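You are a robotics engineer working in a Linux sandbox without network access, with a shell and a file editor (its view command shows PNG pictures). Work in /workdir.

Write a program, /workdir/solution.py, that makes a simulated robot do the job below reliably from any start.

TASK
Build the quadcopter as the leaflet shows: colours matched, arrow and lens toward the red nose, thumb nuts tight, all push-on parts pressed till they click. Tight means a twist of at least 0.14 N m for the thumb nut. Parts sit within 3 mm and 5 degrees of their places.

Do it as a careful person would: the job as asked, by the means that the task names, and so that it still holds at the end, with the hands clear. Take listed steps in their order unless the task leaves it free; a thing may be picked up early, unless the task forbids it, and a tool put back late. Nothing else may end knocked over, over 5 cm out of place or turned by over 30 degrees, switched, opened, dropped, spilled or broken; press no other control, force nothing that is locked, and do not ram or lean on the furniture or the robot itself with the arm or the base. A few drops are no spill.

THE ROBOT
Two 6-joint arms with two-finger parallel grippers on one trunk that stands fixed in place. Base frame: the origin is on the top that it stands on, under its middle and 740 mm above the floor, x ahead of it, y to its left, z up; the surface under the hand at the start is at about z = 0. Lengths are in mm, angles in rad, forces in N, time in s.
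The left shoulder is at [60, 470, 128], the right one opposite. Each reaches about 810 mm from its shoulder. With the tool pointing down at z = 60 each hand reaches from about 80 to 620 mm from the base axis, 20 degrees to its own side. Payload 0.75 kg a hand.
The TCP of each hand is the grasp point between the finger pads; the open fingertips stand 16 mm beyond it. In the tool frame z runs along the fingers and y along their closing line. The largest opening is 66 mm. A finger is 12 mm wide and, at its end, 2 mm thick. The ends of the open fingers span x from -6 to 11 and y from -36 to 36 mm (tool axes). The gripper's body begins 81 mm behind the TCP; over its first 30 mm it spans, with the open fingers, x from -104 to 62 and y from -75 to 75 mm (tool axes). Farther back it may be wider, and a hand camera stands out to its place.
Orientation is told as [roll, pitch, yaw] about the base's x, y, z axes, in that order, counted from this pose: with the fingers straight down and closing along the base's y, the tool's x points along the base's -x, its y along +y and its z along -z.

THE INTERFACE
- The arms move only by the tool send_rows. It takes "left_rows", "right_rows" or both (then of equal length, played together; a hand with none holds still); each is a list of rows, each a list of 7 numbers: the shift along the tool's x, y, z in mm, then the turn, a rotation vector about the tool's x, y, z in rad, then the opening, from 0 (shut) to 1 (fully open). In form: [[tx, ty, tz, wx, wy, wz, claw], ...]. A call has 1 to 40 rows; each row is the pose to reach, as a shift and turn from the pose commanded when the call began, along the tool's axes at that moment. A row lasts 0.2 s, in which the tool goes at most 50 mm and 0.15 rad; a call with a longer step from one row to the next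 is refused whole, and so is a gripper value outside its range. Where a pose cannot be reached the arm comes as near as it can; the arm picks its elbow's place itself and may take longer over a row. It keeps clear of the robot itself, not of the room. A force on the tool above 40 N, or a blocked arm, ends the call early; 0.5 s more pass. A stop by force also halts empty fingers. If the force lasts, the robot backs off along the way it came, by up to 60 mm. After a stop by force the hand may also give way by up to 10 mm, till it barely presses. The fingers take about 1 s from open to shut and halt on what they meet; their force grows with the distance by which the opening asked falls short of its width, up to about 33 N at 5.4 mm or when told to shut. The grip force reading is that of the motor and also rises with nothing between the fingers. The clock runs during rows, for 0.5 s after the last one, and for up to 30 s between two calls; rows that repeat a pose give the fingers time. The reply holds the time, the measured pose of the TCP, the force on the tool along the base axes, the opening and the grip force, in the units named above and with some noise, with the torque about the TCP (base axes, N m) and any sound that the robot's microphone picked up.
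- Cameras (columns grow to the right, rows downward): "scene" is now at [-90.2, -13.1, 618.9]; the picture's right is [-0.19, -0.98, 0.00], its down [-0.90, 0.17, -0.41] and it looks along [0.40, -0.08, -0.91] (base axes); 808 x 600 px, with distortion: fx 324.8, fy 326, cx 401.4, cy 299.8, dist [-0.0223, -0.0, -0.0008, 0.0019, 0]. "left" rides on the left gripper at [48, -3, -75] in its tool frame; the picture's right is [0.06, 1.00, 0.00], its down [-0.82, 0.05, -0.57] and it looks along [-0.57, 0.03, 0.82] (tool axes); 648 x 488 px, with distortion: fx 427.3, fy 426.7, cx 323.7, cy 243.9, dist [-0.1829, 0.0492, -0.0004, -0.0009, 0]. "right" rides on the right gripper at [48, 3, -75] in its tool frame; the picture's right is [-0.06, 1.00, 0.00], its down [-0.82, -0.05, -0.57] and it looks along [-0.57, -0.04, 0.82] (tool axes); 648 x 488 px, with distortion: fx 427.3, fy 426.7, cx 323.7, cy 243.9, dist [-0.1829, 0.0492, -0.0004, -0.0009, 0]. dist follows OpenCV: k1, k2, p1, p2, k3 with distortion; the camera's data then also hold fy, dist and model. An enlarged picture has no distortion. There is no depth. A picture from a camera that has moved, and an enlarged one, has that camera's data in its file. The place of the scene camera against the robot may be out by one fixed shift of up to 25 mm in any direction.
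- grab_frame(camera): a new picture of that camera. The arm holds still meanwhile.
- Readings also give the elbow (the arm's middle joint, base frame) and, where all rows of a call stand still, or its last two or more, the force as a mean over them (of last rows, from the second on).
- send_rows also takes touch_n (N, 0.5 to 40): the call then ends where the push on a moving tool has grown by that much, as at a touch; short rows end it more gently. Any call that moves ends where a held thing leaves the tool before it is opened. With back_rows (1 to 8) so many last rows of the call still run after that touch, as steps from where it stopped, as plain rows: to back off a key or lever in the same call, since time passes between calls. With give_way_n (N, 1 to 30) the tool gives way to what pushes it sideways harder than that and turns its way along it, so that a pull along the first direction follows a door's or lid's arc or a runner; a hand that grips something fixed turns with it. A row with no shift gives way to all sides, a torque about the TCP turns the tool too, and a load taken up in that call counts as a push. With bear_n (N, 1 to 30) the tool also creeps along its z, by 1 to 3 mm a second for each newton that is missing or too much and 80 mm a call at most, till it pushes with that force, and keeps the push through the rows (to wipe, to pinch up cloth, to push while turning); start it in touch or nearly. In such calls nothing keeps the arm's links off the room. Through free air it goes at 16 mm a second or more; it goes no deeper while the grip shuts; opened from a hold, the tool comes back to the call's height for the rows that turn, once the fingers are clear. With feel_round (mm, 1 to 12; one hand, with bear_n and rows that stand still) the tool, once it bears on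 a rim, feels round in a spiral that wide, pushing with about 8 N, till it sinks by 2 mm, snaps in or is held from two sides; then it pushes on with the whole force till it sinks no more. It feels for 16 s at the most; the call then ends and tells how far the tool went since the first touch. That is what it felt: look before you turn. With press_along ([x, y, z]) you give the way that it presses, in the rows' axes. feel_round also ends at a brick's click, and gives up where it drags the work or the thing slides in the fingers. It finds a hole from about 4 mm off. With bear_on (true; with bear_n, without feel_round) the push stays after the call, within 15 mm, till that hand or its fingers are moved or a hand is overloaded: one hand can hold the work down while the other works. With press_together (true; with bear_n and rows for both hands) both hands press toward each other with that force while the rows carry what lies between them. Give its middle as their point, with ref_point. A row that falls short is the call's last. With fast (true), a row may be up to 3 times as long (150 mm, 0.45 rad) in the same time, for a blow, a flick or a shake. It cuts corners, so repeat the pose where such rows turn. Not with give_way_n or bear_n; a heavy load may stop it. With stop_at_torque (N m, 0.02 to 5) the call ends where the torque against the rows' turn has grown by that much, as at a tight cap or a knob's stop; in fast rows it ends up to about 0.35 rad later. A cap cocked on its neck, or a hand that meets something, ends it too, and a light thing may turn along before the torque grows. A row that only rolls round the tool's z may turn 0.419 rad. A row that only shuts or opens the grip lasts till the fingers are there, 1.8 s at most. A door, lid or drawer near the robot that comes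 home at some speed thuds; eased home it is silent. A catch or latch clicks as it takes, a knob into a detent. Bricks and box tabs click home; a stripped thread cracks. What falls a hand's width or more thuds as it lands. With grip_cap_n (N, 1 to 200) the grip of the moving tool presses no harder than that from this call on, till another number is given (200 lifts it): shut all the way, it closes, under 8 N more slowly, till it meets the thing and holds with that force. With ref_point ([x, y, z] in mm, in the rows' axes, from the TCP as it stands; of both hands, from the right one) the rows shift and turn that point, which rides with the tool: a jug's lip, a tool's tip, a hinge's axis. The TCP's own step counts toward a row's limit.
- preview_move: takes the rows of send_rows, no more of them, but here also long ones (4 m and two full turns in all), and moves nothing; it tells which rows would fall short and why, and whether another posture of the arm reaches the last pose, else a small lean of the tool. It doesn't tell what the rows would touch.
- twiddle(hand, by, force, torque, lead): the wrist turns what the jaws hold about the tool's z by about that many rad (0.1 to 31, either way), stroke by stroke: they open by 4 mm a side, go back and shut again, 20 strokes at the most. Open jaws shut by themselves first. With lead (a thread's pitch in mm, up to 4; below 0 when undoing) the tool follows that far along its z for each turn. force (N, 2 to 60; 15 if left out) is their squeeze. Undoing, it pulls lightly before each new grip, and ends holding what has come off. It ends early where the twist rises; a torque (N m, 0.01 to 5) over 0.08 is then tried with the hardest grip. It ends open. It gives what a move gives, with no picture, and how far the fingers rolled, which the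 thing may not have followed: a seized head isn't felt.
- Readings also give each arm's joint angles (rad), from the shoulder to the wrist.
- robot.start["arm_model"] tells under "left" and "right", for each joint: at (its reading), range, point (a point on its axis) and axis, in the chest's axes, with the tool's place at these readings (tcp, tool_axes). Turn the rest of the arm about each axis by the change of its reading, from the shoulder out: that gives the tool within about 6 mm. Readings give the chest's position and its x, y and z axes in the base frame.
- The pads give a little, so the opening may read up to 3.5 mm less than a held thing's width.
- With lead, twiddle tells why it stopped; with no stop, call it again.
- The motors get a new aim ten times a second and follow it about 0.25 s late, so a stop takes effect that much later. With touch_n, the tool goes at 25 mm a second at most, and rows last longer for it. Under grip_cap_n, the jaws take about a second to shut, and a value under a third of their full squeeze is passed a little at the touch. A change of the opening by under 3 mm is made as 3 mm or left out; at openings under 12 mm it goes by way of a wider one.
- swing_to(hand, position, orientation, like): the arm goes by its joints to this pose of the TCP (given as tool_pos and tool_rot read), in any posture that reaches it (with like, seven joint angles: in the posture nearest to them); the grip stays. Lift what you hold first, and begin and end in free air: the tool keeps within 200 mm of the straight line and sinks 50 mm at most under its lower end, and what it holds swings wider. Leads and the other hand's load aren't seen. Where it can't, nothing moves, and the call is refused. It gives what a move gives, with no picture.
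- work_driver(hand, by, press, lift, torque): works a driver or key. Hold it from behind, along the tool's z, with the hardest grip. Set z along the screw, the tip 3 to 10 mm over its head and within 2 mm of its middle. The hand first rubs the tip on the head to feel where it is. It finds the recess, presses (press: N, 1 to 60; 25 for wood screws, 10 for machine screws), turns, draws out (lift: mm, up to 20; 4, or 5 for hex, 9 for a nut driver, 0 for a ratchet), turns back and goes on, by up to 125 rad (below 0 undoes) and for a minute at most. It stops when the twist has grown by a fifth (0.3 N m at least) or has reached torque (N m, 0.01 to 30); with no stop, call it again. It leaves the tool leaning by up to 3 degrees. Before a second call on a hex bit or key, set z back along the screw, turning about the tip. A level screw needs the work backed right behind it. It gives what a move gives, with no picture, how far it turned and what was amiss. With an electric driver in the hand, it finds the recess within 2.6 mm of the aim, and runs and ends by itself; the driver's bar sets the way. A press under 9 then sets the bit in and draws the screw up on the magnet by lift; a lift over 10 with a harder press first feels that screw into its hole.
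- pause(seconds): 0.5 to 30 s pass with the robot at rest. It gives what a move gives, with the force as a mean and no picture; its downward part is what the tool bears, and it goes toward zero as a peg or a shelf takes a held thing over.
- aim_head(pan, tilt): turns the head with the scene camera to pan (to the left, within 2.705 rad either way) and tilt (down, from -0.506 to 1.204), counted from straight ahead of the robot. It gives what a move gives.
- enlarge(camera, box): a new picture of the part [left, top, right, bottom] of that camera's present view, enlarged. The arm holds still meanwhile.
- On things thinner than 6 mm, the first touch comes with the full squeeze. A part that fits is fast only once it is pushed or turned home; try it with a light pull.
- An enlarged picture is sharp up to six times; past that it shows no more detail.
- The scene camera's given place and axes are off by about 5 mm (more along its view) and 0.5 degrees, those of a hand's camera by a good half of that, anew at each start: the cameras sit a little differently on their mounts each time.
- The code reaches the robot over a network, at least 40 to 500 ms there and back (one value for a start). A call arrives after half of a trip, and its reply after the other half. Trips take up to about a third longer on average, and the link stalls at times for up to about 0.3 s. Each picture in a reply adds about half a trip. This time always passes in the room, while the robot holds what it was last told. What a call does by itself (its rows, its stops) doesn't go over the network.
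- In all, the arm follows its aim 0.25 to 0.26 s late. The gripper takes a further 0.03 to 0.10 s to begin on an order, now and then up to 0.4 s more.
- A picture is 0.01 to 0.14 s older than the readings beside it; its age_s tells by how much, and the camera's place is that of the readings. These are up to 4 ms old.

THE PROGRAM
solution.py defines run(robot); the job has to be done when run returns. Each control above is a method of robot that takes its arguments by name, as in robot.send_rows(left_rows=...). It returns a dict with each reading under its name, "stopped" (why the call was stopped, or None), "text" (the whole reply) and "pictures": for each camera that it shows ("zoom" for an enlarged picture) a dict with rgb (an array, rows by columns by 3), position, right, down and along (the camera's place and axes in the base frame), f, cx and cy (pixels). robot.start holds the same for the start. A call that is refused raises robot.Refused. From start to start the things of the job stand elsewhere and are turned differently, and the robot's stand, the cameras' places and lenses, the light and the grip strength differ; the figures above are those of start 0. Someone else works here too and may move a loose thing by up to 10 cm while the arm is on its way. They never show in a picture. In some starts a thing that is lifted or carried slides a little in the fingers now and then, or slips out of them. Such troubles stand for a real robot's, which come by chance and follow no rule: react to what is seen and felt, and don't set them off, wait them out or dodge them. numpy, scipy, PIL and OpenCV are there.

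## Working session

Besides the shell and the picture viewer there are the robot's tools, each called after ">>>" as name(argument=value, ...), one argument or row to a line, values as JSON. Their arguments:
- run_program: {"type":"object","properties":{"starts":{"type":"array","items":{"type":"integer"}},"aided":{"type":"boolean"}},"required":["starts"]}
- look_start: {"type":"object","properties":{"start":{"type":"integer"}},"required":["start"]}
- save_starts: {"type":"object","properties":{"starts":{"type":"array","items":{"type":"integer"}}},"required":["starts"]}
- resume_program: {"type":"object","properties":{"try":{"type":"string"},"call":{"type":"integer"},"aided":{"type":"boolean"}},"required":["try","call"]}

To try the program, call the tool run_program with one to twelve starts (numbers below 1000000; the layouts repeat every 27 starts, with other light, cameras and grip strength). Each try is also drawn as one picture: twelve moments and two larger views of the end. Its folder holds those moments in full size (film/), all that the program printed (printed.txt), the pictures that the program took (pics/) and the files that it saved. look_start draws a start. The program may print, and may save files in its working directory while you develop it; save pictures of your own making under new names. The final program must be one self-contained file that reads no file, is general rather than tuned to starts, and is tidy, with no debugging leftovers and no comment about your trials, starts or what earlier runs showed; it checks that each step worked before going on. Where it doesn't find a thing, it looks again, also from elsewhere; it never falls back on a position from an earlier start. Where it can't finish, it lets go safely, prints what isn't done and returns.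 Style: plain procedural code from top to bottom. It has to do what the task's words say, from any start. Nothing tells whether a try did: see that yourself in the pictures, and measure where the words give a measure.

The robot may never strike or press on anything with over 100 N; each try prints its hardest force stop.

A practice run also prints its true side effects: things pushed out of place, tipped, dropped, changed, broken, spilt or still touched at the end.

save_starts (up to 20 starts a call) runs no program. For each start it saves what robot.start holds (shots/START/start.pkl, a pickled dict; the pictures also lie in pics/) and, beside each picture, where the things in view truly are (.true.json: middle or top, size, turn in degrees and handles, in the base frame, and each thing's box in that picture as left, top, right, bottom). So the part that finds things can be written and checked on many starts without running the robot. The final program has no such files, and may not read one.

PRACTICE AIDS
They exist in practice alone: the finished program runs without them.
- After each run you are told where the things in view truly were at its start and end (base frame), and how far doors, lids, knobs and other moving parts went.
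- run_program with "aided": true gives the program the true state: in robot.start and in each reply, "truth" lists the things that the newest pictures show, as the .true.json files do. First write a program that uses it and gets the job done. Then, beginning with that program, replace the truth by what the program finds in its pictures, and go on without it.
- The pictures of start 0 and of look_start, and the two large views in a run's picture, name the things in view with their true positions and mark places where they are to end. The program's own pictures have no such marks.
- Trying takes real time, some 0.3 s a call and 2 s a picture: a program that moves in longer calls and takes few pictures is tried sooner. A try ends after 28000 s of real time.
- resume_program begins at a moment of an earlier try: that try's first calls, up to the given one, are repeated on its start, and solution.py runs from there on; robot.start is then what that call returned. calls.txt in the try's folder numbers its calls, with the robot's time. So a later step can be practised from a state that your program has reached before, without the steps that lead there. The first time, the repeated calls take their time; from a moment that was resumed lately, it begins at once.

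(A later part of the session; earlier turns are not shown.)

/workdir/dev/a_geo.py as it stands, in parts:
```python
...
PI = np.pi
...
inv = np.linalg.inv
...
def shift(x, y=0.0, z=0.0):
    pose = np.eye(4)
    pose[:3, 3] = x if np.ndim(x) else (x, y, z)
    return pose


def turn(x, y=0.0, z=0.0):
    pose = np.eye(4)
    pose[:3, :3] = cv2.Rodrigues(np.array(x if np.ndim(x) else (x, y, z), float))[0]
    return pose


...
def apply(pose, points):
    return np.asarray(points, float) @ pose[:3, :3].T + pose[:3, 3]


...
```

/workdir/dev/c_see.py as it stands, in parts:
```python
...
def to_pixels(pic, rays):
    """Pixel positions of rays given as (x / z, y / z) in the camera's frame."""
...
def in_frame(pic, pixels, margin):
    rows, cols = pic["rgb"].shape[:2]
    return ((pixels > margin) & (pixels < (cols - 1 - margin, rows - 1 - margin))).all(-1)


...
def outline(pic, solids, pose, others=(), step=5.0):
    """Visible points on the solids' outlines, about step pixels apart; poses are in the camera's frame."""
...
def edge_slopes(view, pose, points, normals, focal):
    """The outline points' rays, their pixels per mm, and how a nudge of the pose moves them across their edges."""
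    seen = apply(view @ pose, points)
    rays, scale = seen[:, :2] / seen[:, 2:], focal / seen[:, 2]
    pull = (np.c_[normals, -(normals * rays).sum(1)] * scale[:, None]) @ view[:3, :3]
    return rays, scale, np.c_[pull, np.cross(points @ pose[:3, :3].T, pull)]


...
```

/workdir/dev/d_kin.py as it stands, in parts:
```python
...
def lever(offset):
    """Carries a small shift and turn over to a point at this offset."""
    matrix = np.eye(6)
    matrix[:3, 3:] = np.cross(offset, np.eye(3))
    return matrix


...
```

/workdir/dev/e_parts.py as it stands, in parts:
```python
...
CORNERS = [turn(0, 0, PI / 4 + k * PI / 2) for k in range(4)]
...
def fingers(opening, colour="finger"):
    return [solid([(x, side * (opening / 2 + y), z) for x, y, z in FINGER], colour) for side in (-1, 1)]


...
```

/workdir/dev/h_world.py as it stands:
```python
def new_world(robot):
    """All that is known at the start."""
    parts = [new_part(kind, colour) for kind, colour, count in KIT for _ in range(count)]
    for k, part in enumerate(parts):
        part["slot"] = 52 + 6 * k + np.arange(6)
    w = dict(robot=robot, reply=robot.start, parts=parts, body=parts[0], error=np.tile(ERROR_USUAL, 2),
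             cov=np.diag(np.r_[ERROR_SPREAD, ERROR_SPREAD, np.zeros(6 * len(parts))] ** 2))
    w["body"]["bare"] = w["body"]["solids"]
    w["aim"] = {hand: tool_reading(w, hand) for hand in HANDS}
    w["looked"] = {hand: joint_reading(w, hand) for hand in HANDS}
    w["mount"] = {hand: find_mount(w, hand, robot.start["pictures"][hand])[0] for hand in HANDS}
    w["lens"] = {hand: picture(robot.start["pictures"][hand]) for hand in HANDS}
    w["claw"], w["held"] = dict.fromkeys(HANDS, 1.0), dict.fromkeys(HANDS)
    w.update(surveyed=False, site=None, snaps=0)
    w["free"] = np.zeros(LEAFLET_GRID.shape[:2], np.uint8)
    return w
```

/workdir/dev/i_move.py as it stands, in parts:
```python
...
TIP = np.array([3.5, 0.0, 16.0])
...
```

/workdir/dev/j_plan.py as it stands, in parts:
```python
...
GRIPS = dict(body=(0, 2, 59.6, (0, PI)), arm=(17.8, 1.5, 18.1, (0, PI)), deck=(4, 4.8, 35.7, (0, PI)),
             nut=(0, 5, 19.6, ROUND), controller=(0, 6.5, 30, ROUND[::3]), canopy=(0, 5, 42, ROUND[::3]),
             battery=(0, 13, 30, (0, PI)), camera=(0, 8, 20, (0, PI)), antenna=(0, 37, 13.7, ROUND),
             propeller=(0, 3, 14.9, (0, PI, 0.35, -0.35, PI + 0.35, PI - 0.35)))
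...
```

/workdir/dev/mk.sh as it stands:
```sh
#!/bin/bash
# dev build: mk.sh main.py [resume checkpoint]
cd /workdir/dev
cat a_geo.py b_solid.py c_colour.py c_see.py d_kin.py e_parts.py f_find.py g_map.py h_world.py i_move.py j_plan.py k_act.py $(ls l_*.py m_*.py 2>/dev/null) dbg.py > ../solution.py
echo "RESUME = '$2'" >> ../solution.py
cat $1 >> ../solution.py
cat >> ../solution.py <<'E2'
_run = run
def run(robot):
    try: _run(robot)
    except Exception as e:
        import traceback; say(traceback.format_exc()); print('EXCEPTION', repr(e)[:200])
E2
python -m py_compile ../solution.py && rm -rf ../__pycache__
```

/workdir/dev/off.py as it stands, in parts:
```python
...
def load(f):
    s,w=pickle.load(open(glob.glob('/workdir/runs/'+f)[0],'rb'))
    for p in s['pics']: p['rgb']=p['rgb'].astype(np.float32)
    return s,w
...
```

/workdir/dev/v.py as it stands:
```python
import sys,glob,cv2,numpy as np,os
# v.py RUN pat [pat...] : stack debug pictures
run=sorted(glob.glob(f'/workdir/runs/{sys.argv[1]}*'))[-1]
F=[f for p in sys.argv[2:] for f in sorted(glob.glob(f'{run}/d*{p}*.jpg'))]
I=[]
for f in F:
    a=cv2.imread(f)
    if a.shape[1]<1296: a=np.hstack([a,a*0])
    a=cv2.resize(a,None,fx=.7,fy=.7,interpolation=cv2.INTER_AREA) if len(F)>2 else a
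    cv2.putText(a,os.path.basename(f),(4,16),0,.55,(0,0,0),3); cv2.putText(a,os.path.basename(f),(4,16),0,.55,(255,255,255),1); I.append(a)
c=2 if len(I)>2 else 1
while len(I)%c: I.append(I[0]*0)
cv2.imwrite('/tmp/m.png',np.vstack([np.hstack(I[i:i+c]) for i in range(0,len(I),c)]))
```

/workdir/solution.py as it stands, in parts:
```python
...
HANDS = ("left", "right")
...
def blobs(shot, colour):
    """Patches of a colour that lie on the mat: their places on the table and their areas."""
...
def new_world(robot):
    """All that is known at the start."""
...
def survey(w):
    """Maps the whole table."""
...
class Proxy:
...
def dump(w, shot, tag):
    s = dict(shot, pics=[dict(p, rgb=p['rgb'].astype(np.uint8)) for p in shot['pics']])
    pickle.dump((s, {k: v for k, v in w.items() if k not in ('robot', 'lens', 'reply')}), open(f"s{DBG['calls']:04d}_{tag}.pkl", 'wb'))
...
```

View /tmp/m.png

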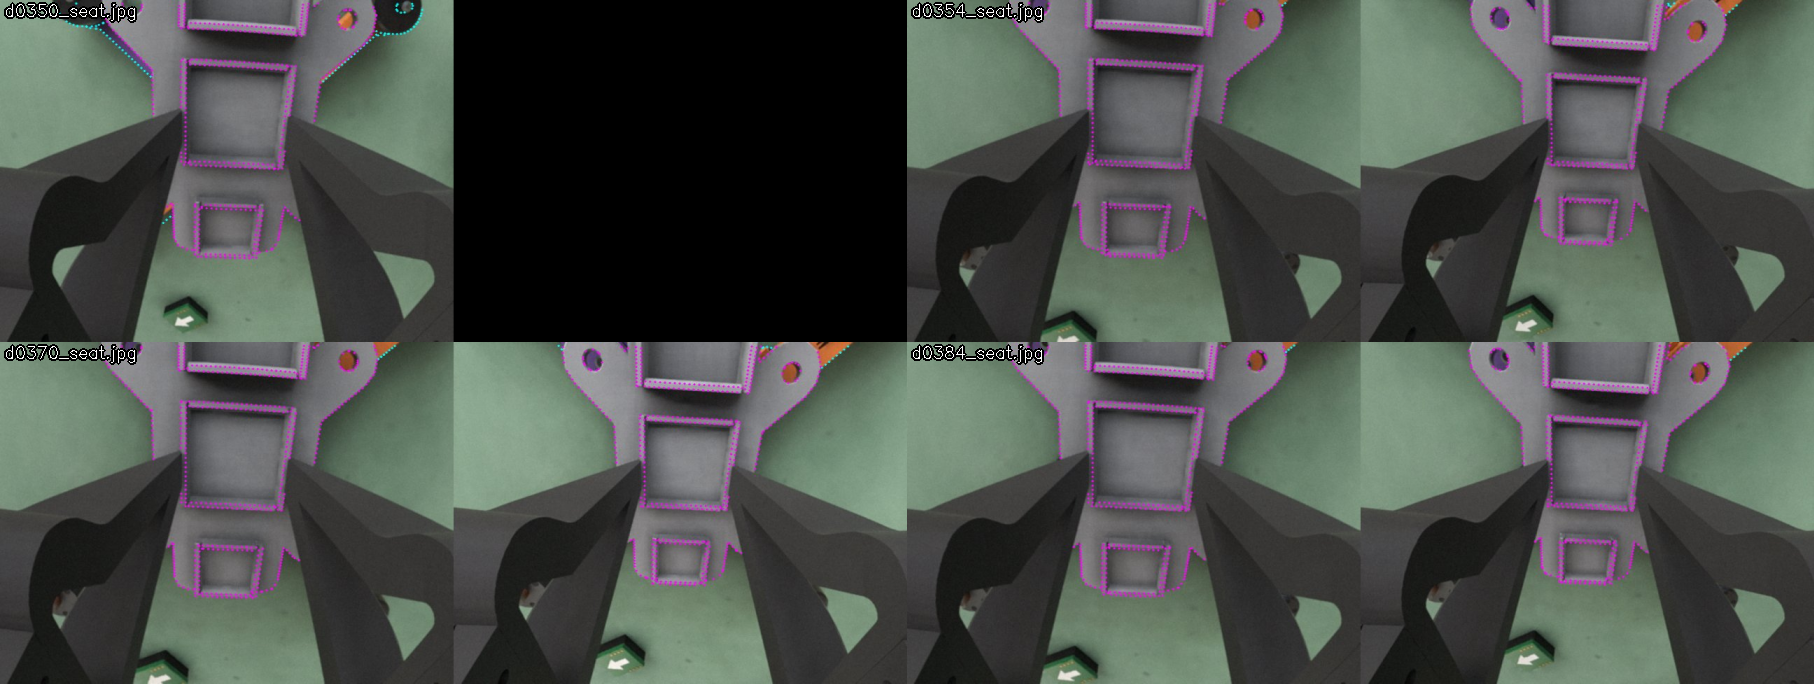

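```bash
cd /workdir/dev; cat > /tmp/t.py <<'E'
exec(open('/workdir/dev/off.py').read())
s,w=load('043_start10/s0315*')
hand=s['hand']; part=w['held'][hand]; body=w['body']; pic=s['pics'][0]
for flip in (0,PI):
  grip=shift(TIP)@turn(0,0,flip)@shift(-TIP)@part['grip']
  target=body['pose']@part['ideal']; tool=target@inv(grip)
  for rise,span in ((65,105),(40,60),(23,30)):
    print('flip',flip,'rise',rise)
    for x in np.linspace(-span,span,7):
        row=''
        for y in np.linspace(-span,span,7):
            pose=shift(0,0,rise)@tool@shift(x,y,0)
            view = inv(pose @ w["mount"][hand])
            hiding = [(fingers(GRIPS[part["kind"]][2]), view @ pose), (part["solids"], view @ pose @ grip)]
            rim = outline(pic, body["solids"], view @ body["pose"], hiding, 12)
            k=in_frame(pic,to_pixels(pic,rim['rays']),40)
            slopes = edge_slopes(view, body["pose"], rim["points"][k], rim["normals"][k], pic["f"])[2]
            cov = inv(slopes.T @ slopes + np.diag(1 / np.square([5, 5, 5, 0.02, 0.02, 0.1])))
            errs=[np.sqrt(np.trace(lever(apply(target@c,(48,0,0))-body['pose'][:3,3])[:2]@cov@lever(apply(target@c,(48,0,0))-body['pose'][:3,3])[:2].T)) for c in CORNERS]
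            row+=f'{k.sum():4d}:{max(errs):5.2f} '
        print(f'{x:5.0f}',row)
E
python /tmp/t.py
```

```text
flip 0 rise 65
 -105    1: 7.49    0: 8.56    5: 6.87   16: 0.97    0: 8.56    0: 8.56    0: 8.56 
  -70   14: 2.38   17: 1.43   38: 0.54   81: 0.32   24: 0.96   12: 2.68   11: 3.26 
  -35   58: 0.62   55: 0.56   43: 0.53   36: 0.58   47: 0.59   52: 0.55   62: 0.53 
    0   54: 0.70   52: 0.66   25: 1.30    0: 8.56   38: 0.57   56: 0.57   56: 0.48 
   35   56: 0.33   53: 0.54   45: 0.91    2: 7.87   51: 0.79   55: 0.42   58: 0.36 
   70   65: 0.39   62: 0.64   73: 0.19   95: 0.14   71: 0.19   66: 0.39   57: 0.46 
  105   49: 0.89   51: 1.18   88: 0.18  125: 0.12   69: 0.25   51: 1.00   30: 2.00 
flip 0 rise 40
  -60   30: 1.03   41: 0.36   66: 0.38   85: 0.35   51: 0.54   35: 0.38   24: 1.13 
  -40   41: 0.81   58: 0.48   52: 0.34   46: 0.37   48: 0.31   55: 0.41   49: 0.53 
  -20   56: 0.53   55: 0.49   28: 1.08   16: 0.86   46: 0.48   63: 0.43   55: 0.49 
    0   52: 0.64   41: 0.84   18: 2.37    2: 7.47   26: 0.74   41: 0.63   49: 0.71 
   20   55: 0.58   50: 0.73   33: 1.09    0: 8.56   40: 0.89   66: 0.59   55: 0.60 
   40   76: 0.43   80: 0.34   42: 0.99   51: 0.35   72: 0.23   79: 0.30   72: 0.24 
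   60   80: 0.46   91: 0.17   96: 0.14   84: 0.14  106: 0.14   86: 0.20   83: 0.35 
flip 0 rise 23
  -30   61: 0.48   45: 0.39   34: 0.49   33: 0.33   41: 0.32   56: 0.37   62: 0.40 
  -20   49: 0.64   33: 0.95   22: 0.68   25: 0.66   29: 0.88   41: 0.68   62: 0.33 
  -10   37: 0.84   23: 1.46   17: 1.92   10: 2.10   21: 1.24   27: 0.74   44: 0.55 
    0   45: 0.76   27: 1.00    4: 5.87    0: 8.56   14: 2.49   34: 0.67   39: 0.71 
   10   54: 0.70   30: 1.12   13: 5.48    0: 8.56   19: 1.86   31: 1.01   43: 1.00 
   20   52: 0.64   45: 0.73   32: 0.65   32: 0.41   38: 0.73   56: 0.55   73: 0.48 
   30   76: 0.25   45: 0.55   56: 0.25   59: 0.21   70: 0.24   75: 0.41   84: 0.23 
flip 3.141592653589793 rise 65
 -105    0: 8.56    0: 8.56   10: 3.81   32: 0.53    6: 6.45    0: 8.56    0: 8.56 
  -70    0: 8.56   12: 2.63   36: 0.63   76: 0.36   30: 0.89    2: 7.44    0: 8.56 
  -35   31: 1.72   43: 0.75   32: 0.84   23: 0.93   38: 0.76   42: 0.67   36: 1.23 
    0   42: 0.44   49: 0.77   14: 2.50    0: 8.56   23: 1.57   51: 0.73   40: 0.65 
   35   60: 0.42   48: 0.88   36: 0.86   11: 1.65   43: 1.07   52: 0.81   56: 0.39 
   70   60: 0.47   35: 1.26   60: 0.25   83: 0.13   53: 0.31   51: 0.54   63: 0.34 
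  105   38: 1.17   25: 1.21   60: 0.23   82: 0.16   41: 0.26   31: 1.06   34: 1.44 
flip 3.141592653589793 rise 40
  -60   22: 1.49   42: 0.42   41: 0.59   55: 0.42   37: 0.68   29: 0.63   11: 2.93 
  -40   38: 0.74   49: 0.55   33: 0.42   24: 0.53   40: 0.41   52: 0.46   37: 0.69 
  -20   52: 0.59   44: 0.66   16: 1.84    8: 2.76   24: 1.22   52: 0.50   52: 0.54 
    0   35: 0.84   53: 0.80    7: 3.31    0: 8.56   15: 1.00   38: 0.76   30: 1.16 
   20   52: 0.40   46: 0.44   40: 1.26    0: 8.56   39: 0.85   51: 0.73   40: 0.52 
   40   59: 0.44   67: 0.35   42: 0.35   62: 0.19   62: 0.24   75: 0.31   64: 0.33 
   60   51: 0.60   58: 0.25   93: 0.14   79: 0.14   95: 0.14   65: 0.24   57: 0.36 
flip 3.141592653589793 rise 23
  -30   48: 0.58   29: 1.09   20: 1.04   15: 0.89   23: 1.14   37: 0.65   55: 0.46 
  -20   26: 1.30   20: 1.72   12: 2.09   13: 1.70   18: 1.38   23: 1.47   40: 0.54 
  -10   36: 0.88   16: 2.36    6: 5.55    1: 8.54   11: 2.69   24: 0.83   38: 0.71 
    0   52: 0.74   19: 1.48    1: 8.55    0: 8.56    3: 5.83   31: 1.13   40: 0.93 
   10   44: 0.76   37: 1.40    8: 5.81    1: 8.49   24: 1.31   41: 0.95   54: 0.67 
   20   50: 0.39   37: 0.95   37: 0.81   27: 1.15   39: 0.37   49: 0.85   60: 0.62 
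   30   63: 0.33   45: 0.40   54: 0.34   63: 0.27   57: 0.31   63: 0.27   78: 0.19 
```

```bash
cd /workdir/dev; awk '/fetch nut/{f=1} f' ../runs/043_start8/dbg.txt | grep -E "fetch|match nut|SETBACK|observe nut" | cut -c1-130 | head -24;  awk '/fetch nut/{f=1} f' ../runs/043_start11/dbg.txt | grep -E "fetch|match nut|SETBACK|observe nut" | cut -c1-130 | head -12; python - <<'E'
import json,glob
for s in (8,11):
    seen=set()
    for f in glob.glob(f'/workdir/dev/shots/{s}/pics/*.true.json')+glob.glob(f'/workdir/shots/{s}/pics/*.true.json'):
        d=json.load(open(f))
        for t in (d if isinstance(d,list) else d.get('things',[])):
            if 'nut' in t['name']: seen.add(tuple(round(x) for x in t.get('centre',t.get('middle',[0]))))
    print(s,seen)
E
python v.py 043_start8 0295_look1 0300_look1 0291_look1 0290_look1 0299_look1 ; ls ../runs/043_start8 | grep -E "^d0(29|30)"
```

```text
[286] ===== fetch nut 0 0.7 right lean 0.0 [ 390.97 -118.11    6.45]
[291]   match nut [(0.34, -8)]
[291]   observe nut 0.54 [-0.32 -1.81  2.55  0.27 -0.49  0.11]
[295]   observe nut 0.09 [-0.3  -0.18  0.03  0.09 -0.01 -0.59]
[295] SETBACK nut 0 the nut is not where it was
[297] ===== fetch nut 0 0.7 right lean 0.0 [ 391.36 -118.15    6.46]
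[300]   match nut []
[300] SETBACK nut 0 the nut is not where it was
[302] ===== fetch nut 0 0.7 right lean 0.0 [336.03 -54.     6.52]
[305]   match nut [(0.36, 4)]
[305]   observe nut 0.51 [-0.24 -0.43  0.12 -0.67  0.26 -1.05]
[309]   observe nut 0.55 [ 0.42 -0.24  0.53 -0.13  0.07  1.32]
[415] ===== fetch nut 1 0.7 right lean 0.0 [ 449.52 -204.      6.4 ]
[418]   match nut [(0.39, -10)]
[418]   observe nut 0.57 [-0.36  0.28  0.23  0.16 -0.35  1.85]
[422]   observe nut 0.55 [-0.11 -0.41 -0.27  0.14 -0.05 -0.07]
[593] ===== fetch nut 2 2.7 right lean 0.0 [ 591.73 -280.85    6.51]
[597]   match nut [(0.31, -2)]
[597]   observe nut 0.5 [-0.7  -1.31 -1.23 -0.14  0.07 -3.1 ]
[601]   observe nut 0.55 [ 0.13 -0.73 -0.54 -0.25  0.01 -0.22]
[834] SETBACK nut 3 the nut is nowhere to be seen
[876] SETBACK nut 3 the nut is nowhere to be seen
[918] SETBACK nut 3 the nut is nowhere to be seen
[960] SETBACK nut 3 the nut is nowhere to be seen
[409] ===== fetch nut 0 0.7 left lean 0.0 [150.52 179.27   6.52]
[412]   match nut [(0.39, 0)]
[412]   observe nut 0.56 [ 0.27 -0.53  0.66 -0.45 -0.11  0.17]
[416]   observe nut 0.05 [-0.42  0.01  0.49  0.05 -0.07  0.1 ]
[416] SETBACK nut 0 the nut is not where it was
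[418] ===== fetch nut 0 0.7 left lean 0.0 [150.92 178.86   6.52]
[421]   match nut []
[421] SETBACK nut 0 the nut is not where it was
[423] ===== fetch nut 0 0.7 left lean 0.0 [209.49 237.45   6.51]
[426]   match nut [(0.39, 6)]
[426]   observe nut 0.56 [-0.28 -0.46  1.49 -0.06  0.79  2.67]
[430]   observe nut 0.56 [-0.09 -0.23  0.55  0.64  0.45  0.89]
8 {(587, -278, 7), (445, -201, 7), (333, -52, 7)}
11 {(40, -250, 7), (305, -235, 7)}
d0291_look1.jpg
d0295_look2.jpg
d0300_look1.jpg
d0305_look1.jpg
d0309_look2.jpg
```

View /tmp/m.png

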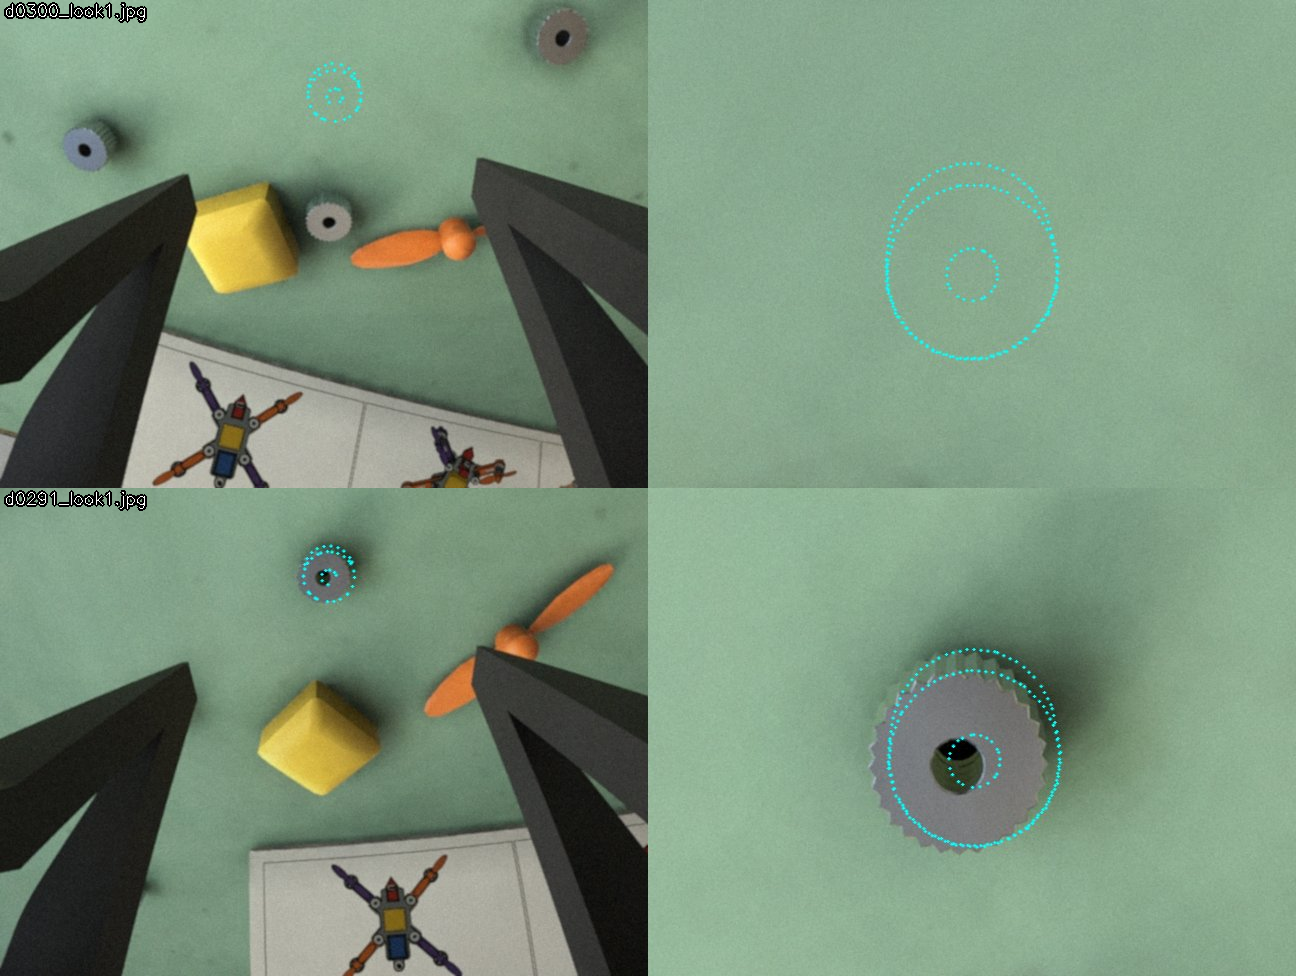

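```bash
cd /workdir/dev; cat sv1.py; echo ------; cat sv2.py; ls; du -sh /workdir/runs; df -h /workdir | tail -1; ls ../runs/043_start8/pics | head -8; ls ../runs/043_start8/pics | wc -l; ls ../runs/043_start8 | grep -vE "^(d0|d1|ck)"
```

```text
from off import *
import sys
class Fake:
    def grab_frame(s,camera): return dict(pictures={camera:s.e['pic']})
def work(f):
    L=pickle.load(open(f,'rb')); R=Fake(); R.start=dict(L[0]['r'],pictures={e['cam']:e['pic'] for e in L[:2]})
    w=new_world(R); TR=truth_of(L); t0=time.time(); out=[f]
    def rep():
        E=[]
        for t in TR:
            c=[apply(p['pose'],p['middle'])[:2]-t['centre'][:2] for p in lying(w) if p['kind']==NAMES[t['name']]]
            E.append(min(c,key=norm) if c else [99,99])
        out.append(f"lost {[p['kind'] for p in w['parts'] if p['pose'] is None]} err {np.round(norm(E,axis=1)).astype(int)} merit {min((round(p['merit'],2),p['kind']) for p in lying(w))} t {time.time()-t0:.0f}")
    for e in L[2:]:
        if e['tag']=='survey': R.e=e; w['reply']=e['r']; take_stock(w,take_shot(w,e['cam']))
    rep()
    for e in L[2:]:
        if e['tag']=='low':
            R.e=e; w['reply']=e['r']; s=take_shot(w,e['cam']); o=[]
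            for p in lying(w):
                if in_view(s,apply(p['pose'],p['middle'])) and norm(p['pose'][:3,3]-s['camera'][:3,3])<330:
                    a=inv(s['camera'])@p['pose']; ok=observe(w,s,p,12); b=inv(s['camera'])@p['pose']
                    o.append(p['kind'][:4]+('%.1f'%norm(a[:3,3]-b[:3,3]) if ok else '-X'))
            out.append(e['cam'][0]+' '+' '.join(o))
    rep()
    return '\n'.join(out[:2]+[' | '.join(out[2:-1])]+out[-1:])
if __name__=='__main__':
    from multiprocessing import Pool
    cv2.setNumThreads(1)
    print('\n'.join(Pool(2).map(work,sorted(glob.glob(sys.argv[1])))))
------
from off import *
ims=[];lab=[]
for f in sorted(glob.glob('../runs/012*/det.pkl')):
    out,TR=pickle.load(open(f,'rb')); L=pickle.load(open(f.replace('det','log'),'rb'))[2:]
    for o,e in zip(out,L):
        for k,c,sc,q,n,T,I in o['D']:
            if k=='nut' and sc*q>.22 and o['tag']=='survey':
                p=apply(inv(o['camera'])@T,[0,0,10]); u=to_pixels(picture(e['pic']),p[:2]/p[2])
                ims.append((sc*q,cv2.resize(cv2.getRectSubPix(np.ascontiguousarray(e['pic']['rgb'][:,:,::-1]),(48,48),tuple(map(float,u))),None,fx=2,fy=2),'%.0f %.0f'%(sc*100,q*100)))
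ims.sort(key=lambda x:x[0])
mont([i[1] for i in ims],cols=14,w=96,labels=[i[2] for i in ims])
a_geo.py
b_solid.py
ba.pkl
ba.py
bun.py
bun1.py
bun2.py
c_colour.py
c_see.py
cal.pkl
cal1.py
cal2.py
cal3.py
d_kin.py
dbg.py
det1.py
det2.py
e1.py
e2.py
e3.py
e4.py
e5.py
e6.py
e7.py
e_parts.py
f_find.py
fing.py
fr.py
fr2.py
fr3.py
g_map.py
h_world.py
i_move.py
ini.py
j_plan.py
k_act.py
kin1.py
l_fit.py
l_nut.py
lay.py
lf.py
lg.sh
m_main.py
mk.sh
mont.py
off.py
old
pm.py
poses.pkl
rep.py
sm.sh
stats.py
sv1.py
sv2.py
t1.py
t2.py
t3.py
v.py
x0.py
x1.py
x10.py
x10b.py
x11.py
x11b.py
x12.py
x12b.py
x13.py
x13b.py
x14.py
x14b.py
x15.py
x15b.py
x16.py
x16b.py
x17.py
x17b.py
x2.py
x20.py
x21.py
x22.py
x3.py
x4.py
x5.py
x6.py
x7.py
x8.py
x8b.py
x9.py
x9b.py
xlib.py
3.0G	/workdir/runs
/dev/vda        252G  4.6G   77G   6% /
000_left.json
000_left.png
000_right.json
000_right.png
000_scene.json
000_scene.png
007_left.json
007_left.png
488
calls.txt
dbg.txt
film
film.png
pics
printed.txt
solution.py
```

```bash
cd /workdir/dev; cat > x23.py <<'E'
def run(robot):
    L=[]
    class P2(Proxy):
        def __getattr__(s,name):
            f=Proxy.__getattr__(s,name)
            def call(**k):
                out=f(**k)
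                if name=='grab_frame':
                    h=k['camera']; L.append(dict(cam=h,pic=out['pictures'][h],truth=out.get('truth'),r={a:b for a,b in w['reply'].items() if a not in('pictures','truth')}))
                return out
            return call
    robot=P2(robot)
    for h in HANDS: L.append(dict(cam=h,pic=robot.start['pictures'][h],truth=robot.start.get('truth'),r={a:b for a,b in robot.start.items() if a not in('pictures','truth')}))
    w=new_world(robot)
    global take_stock
    take_stock=lambda w,shot: blobs(shot,'red')
    survey(w)
    pickle.dump(L,open('log.pkl','wb'))
E
cp ../solution.py old/sol_043.py; ./mk.sh x23.py
```

```text
(no output)
```

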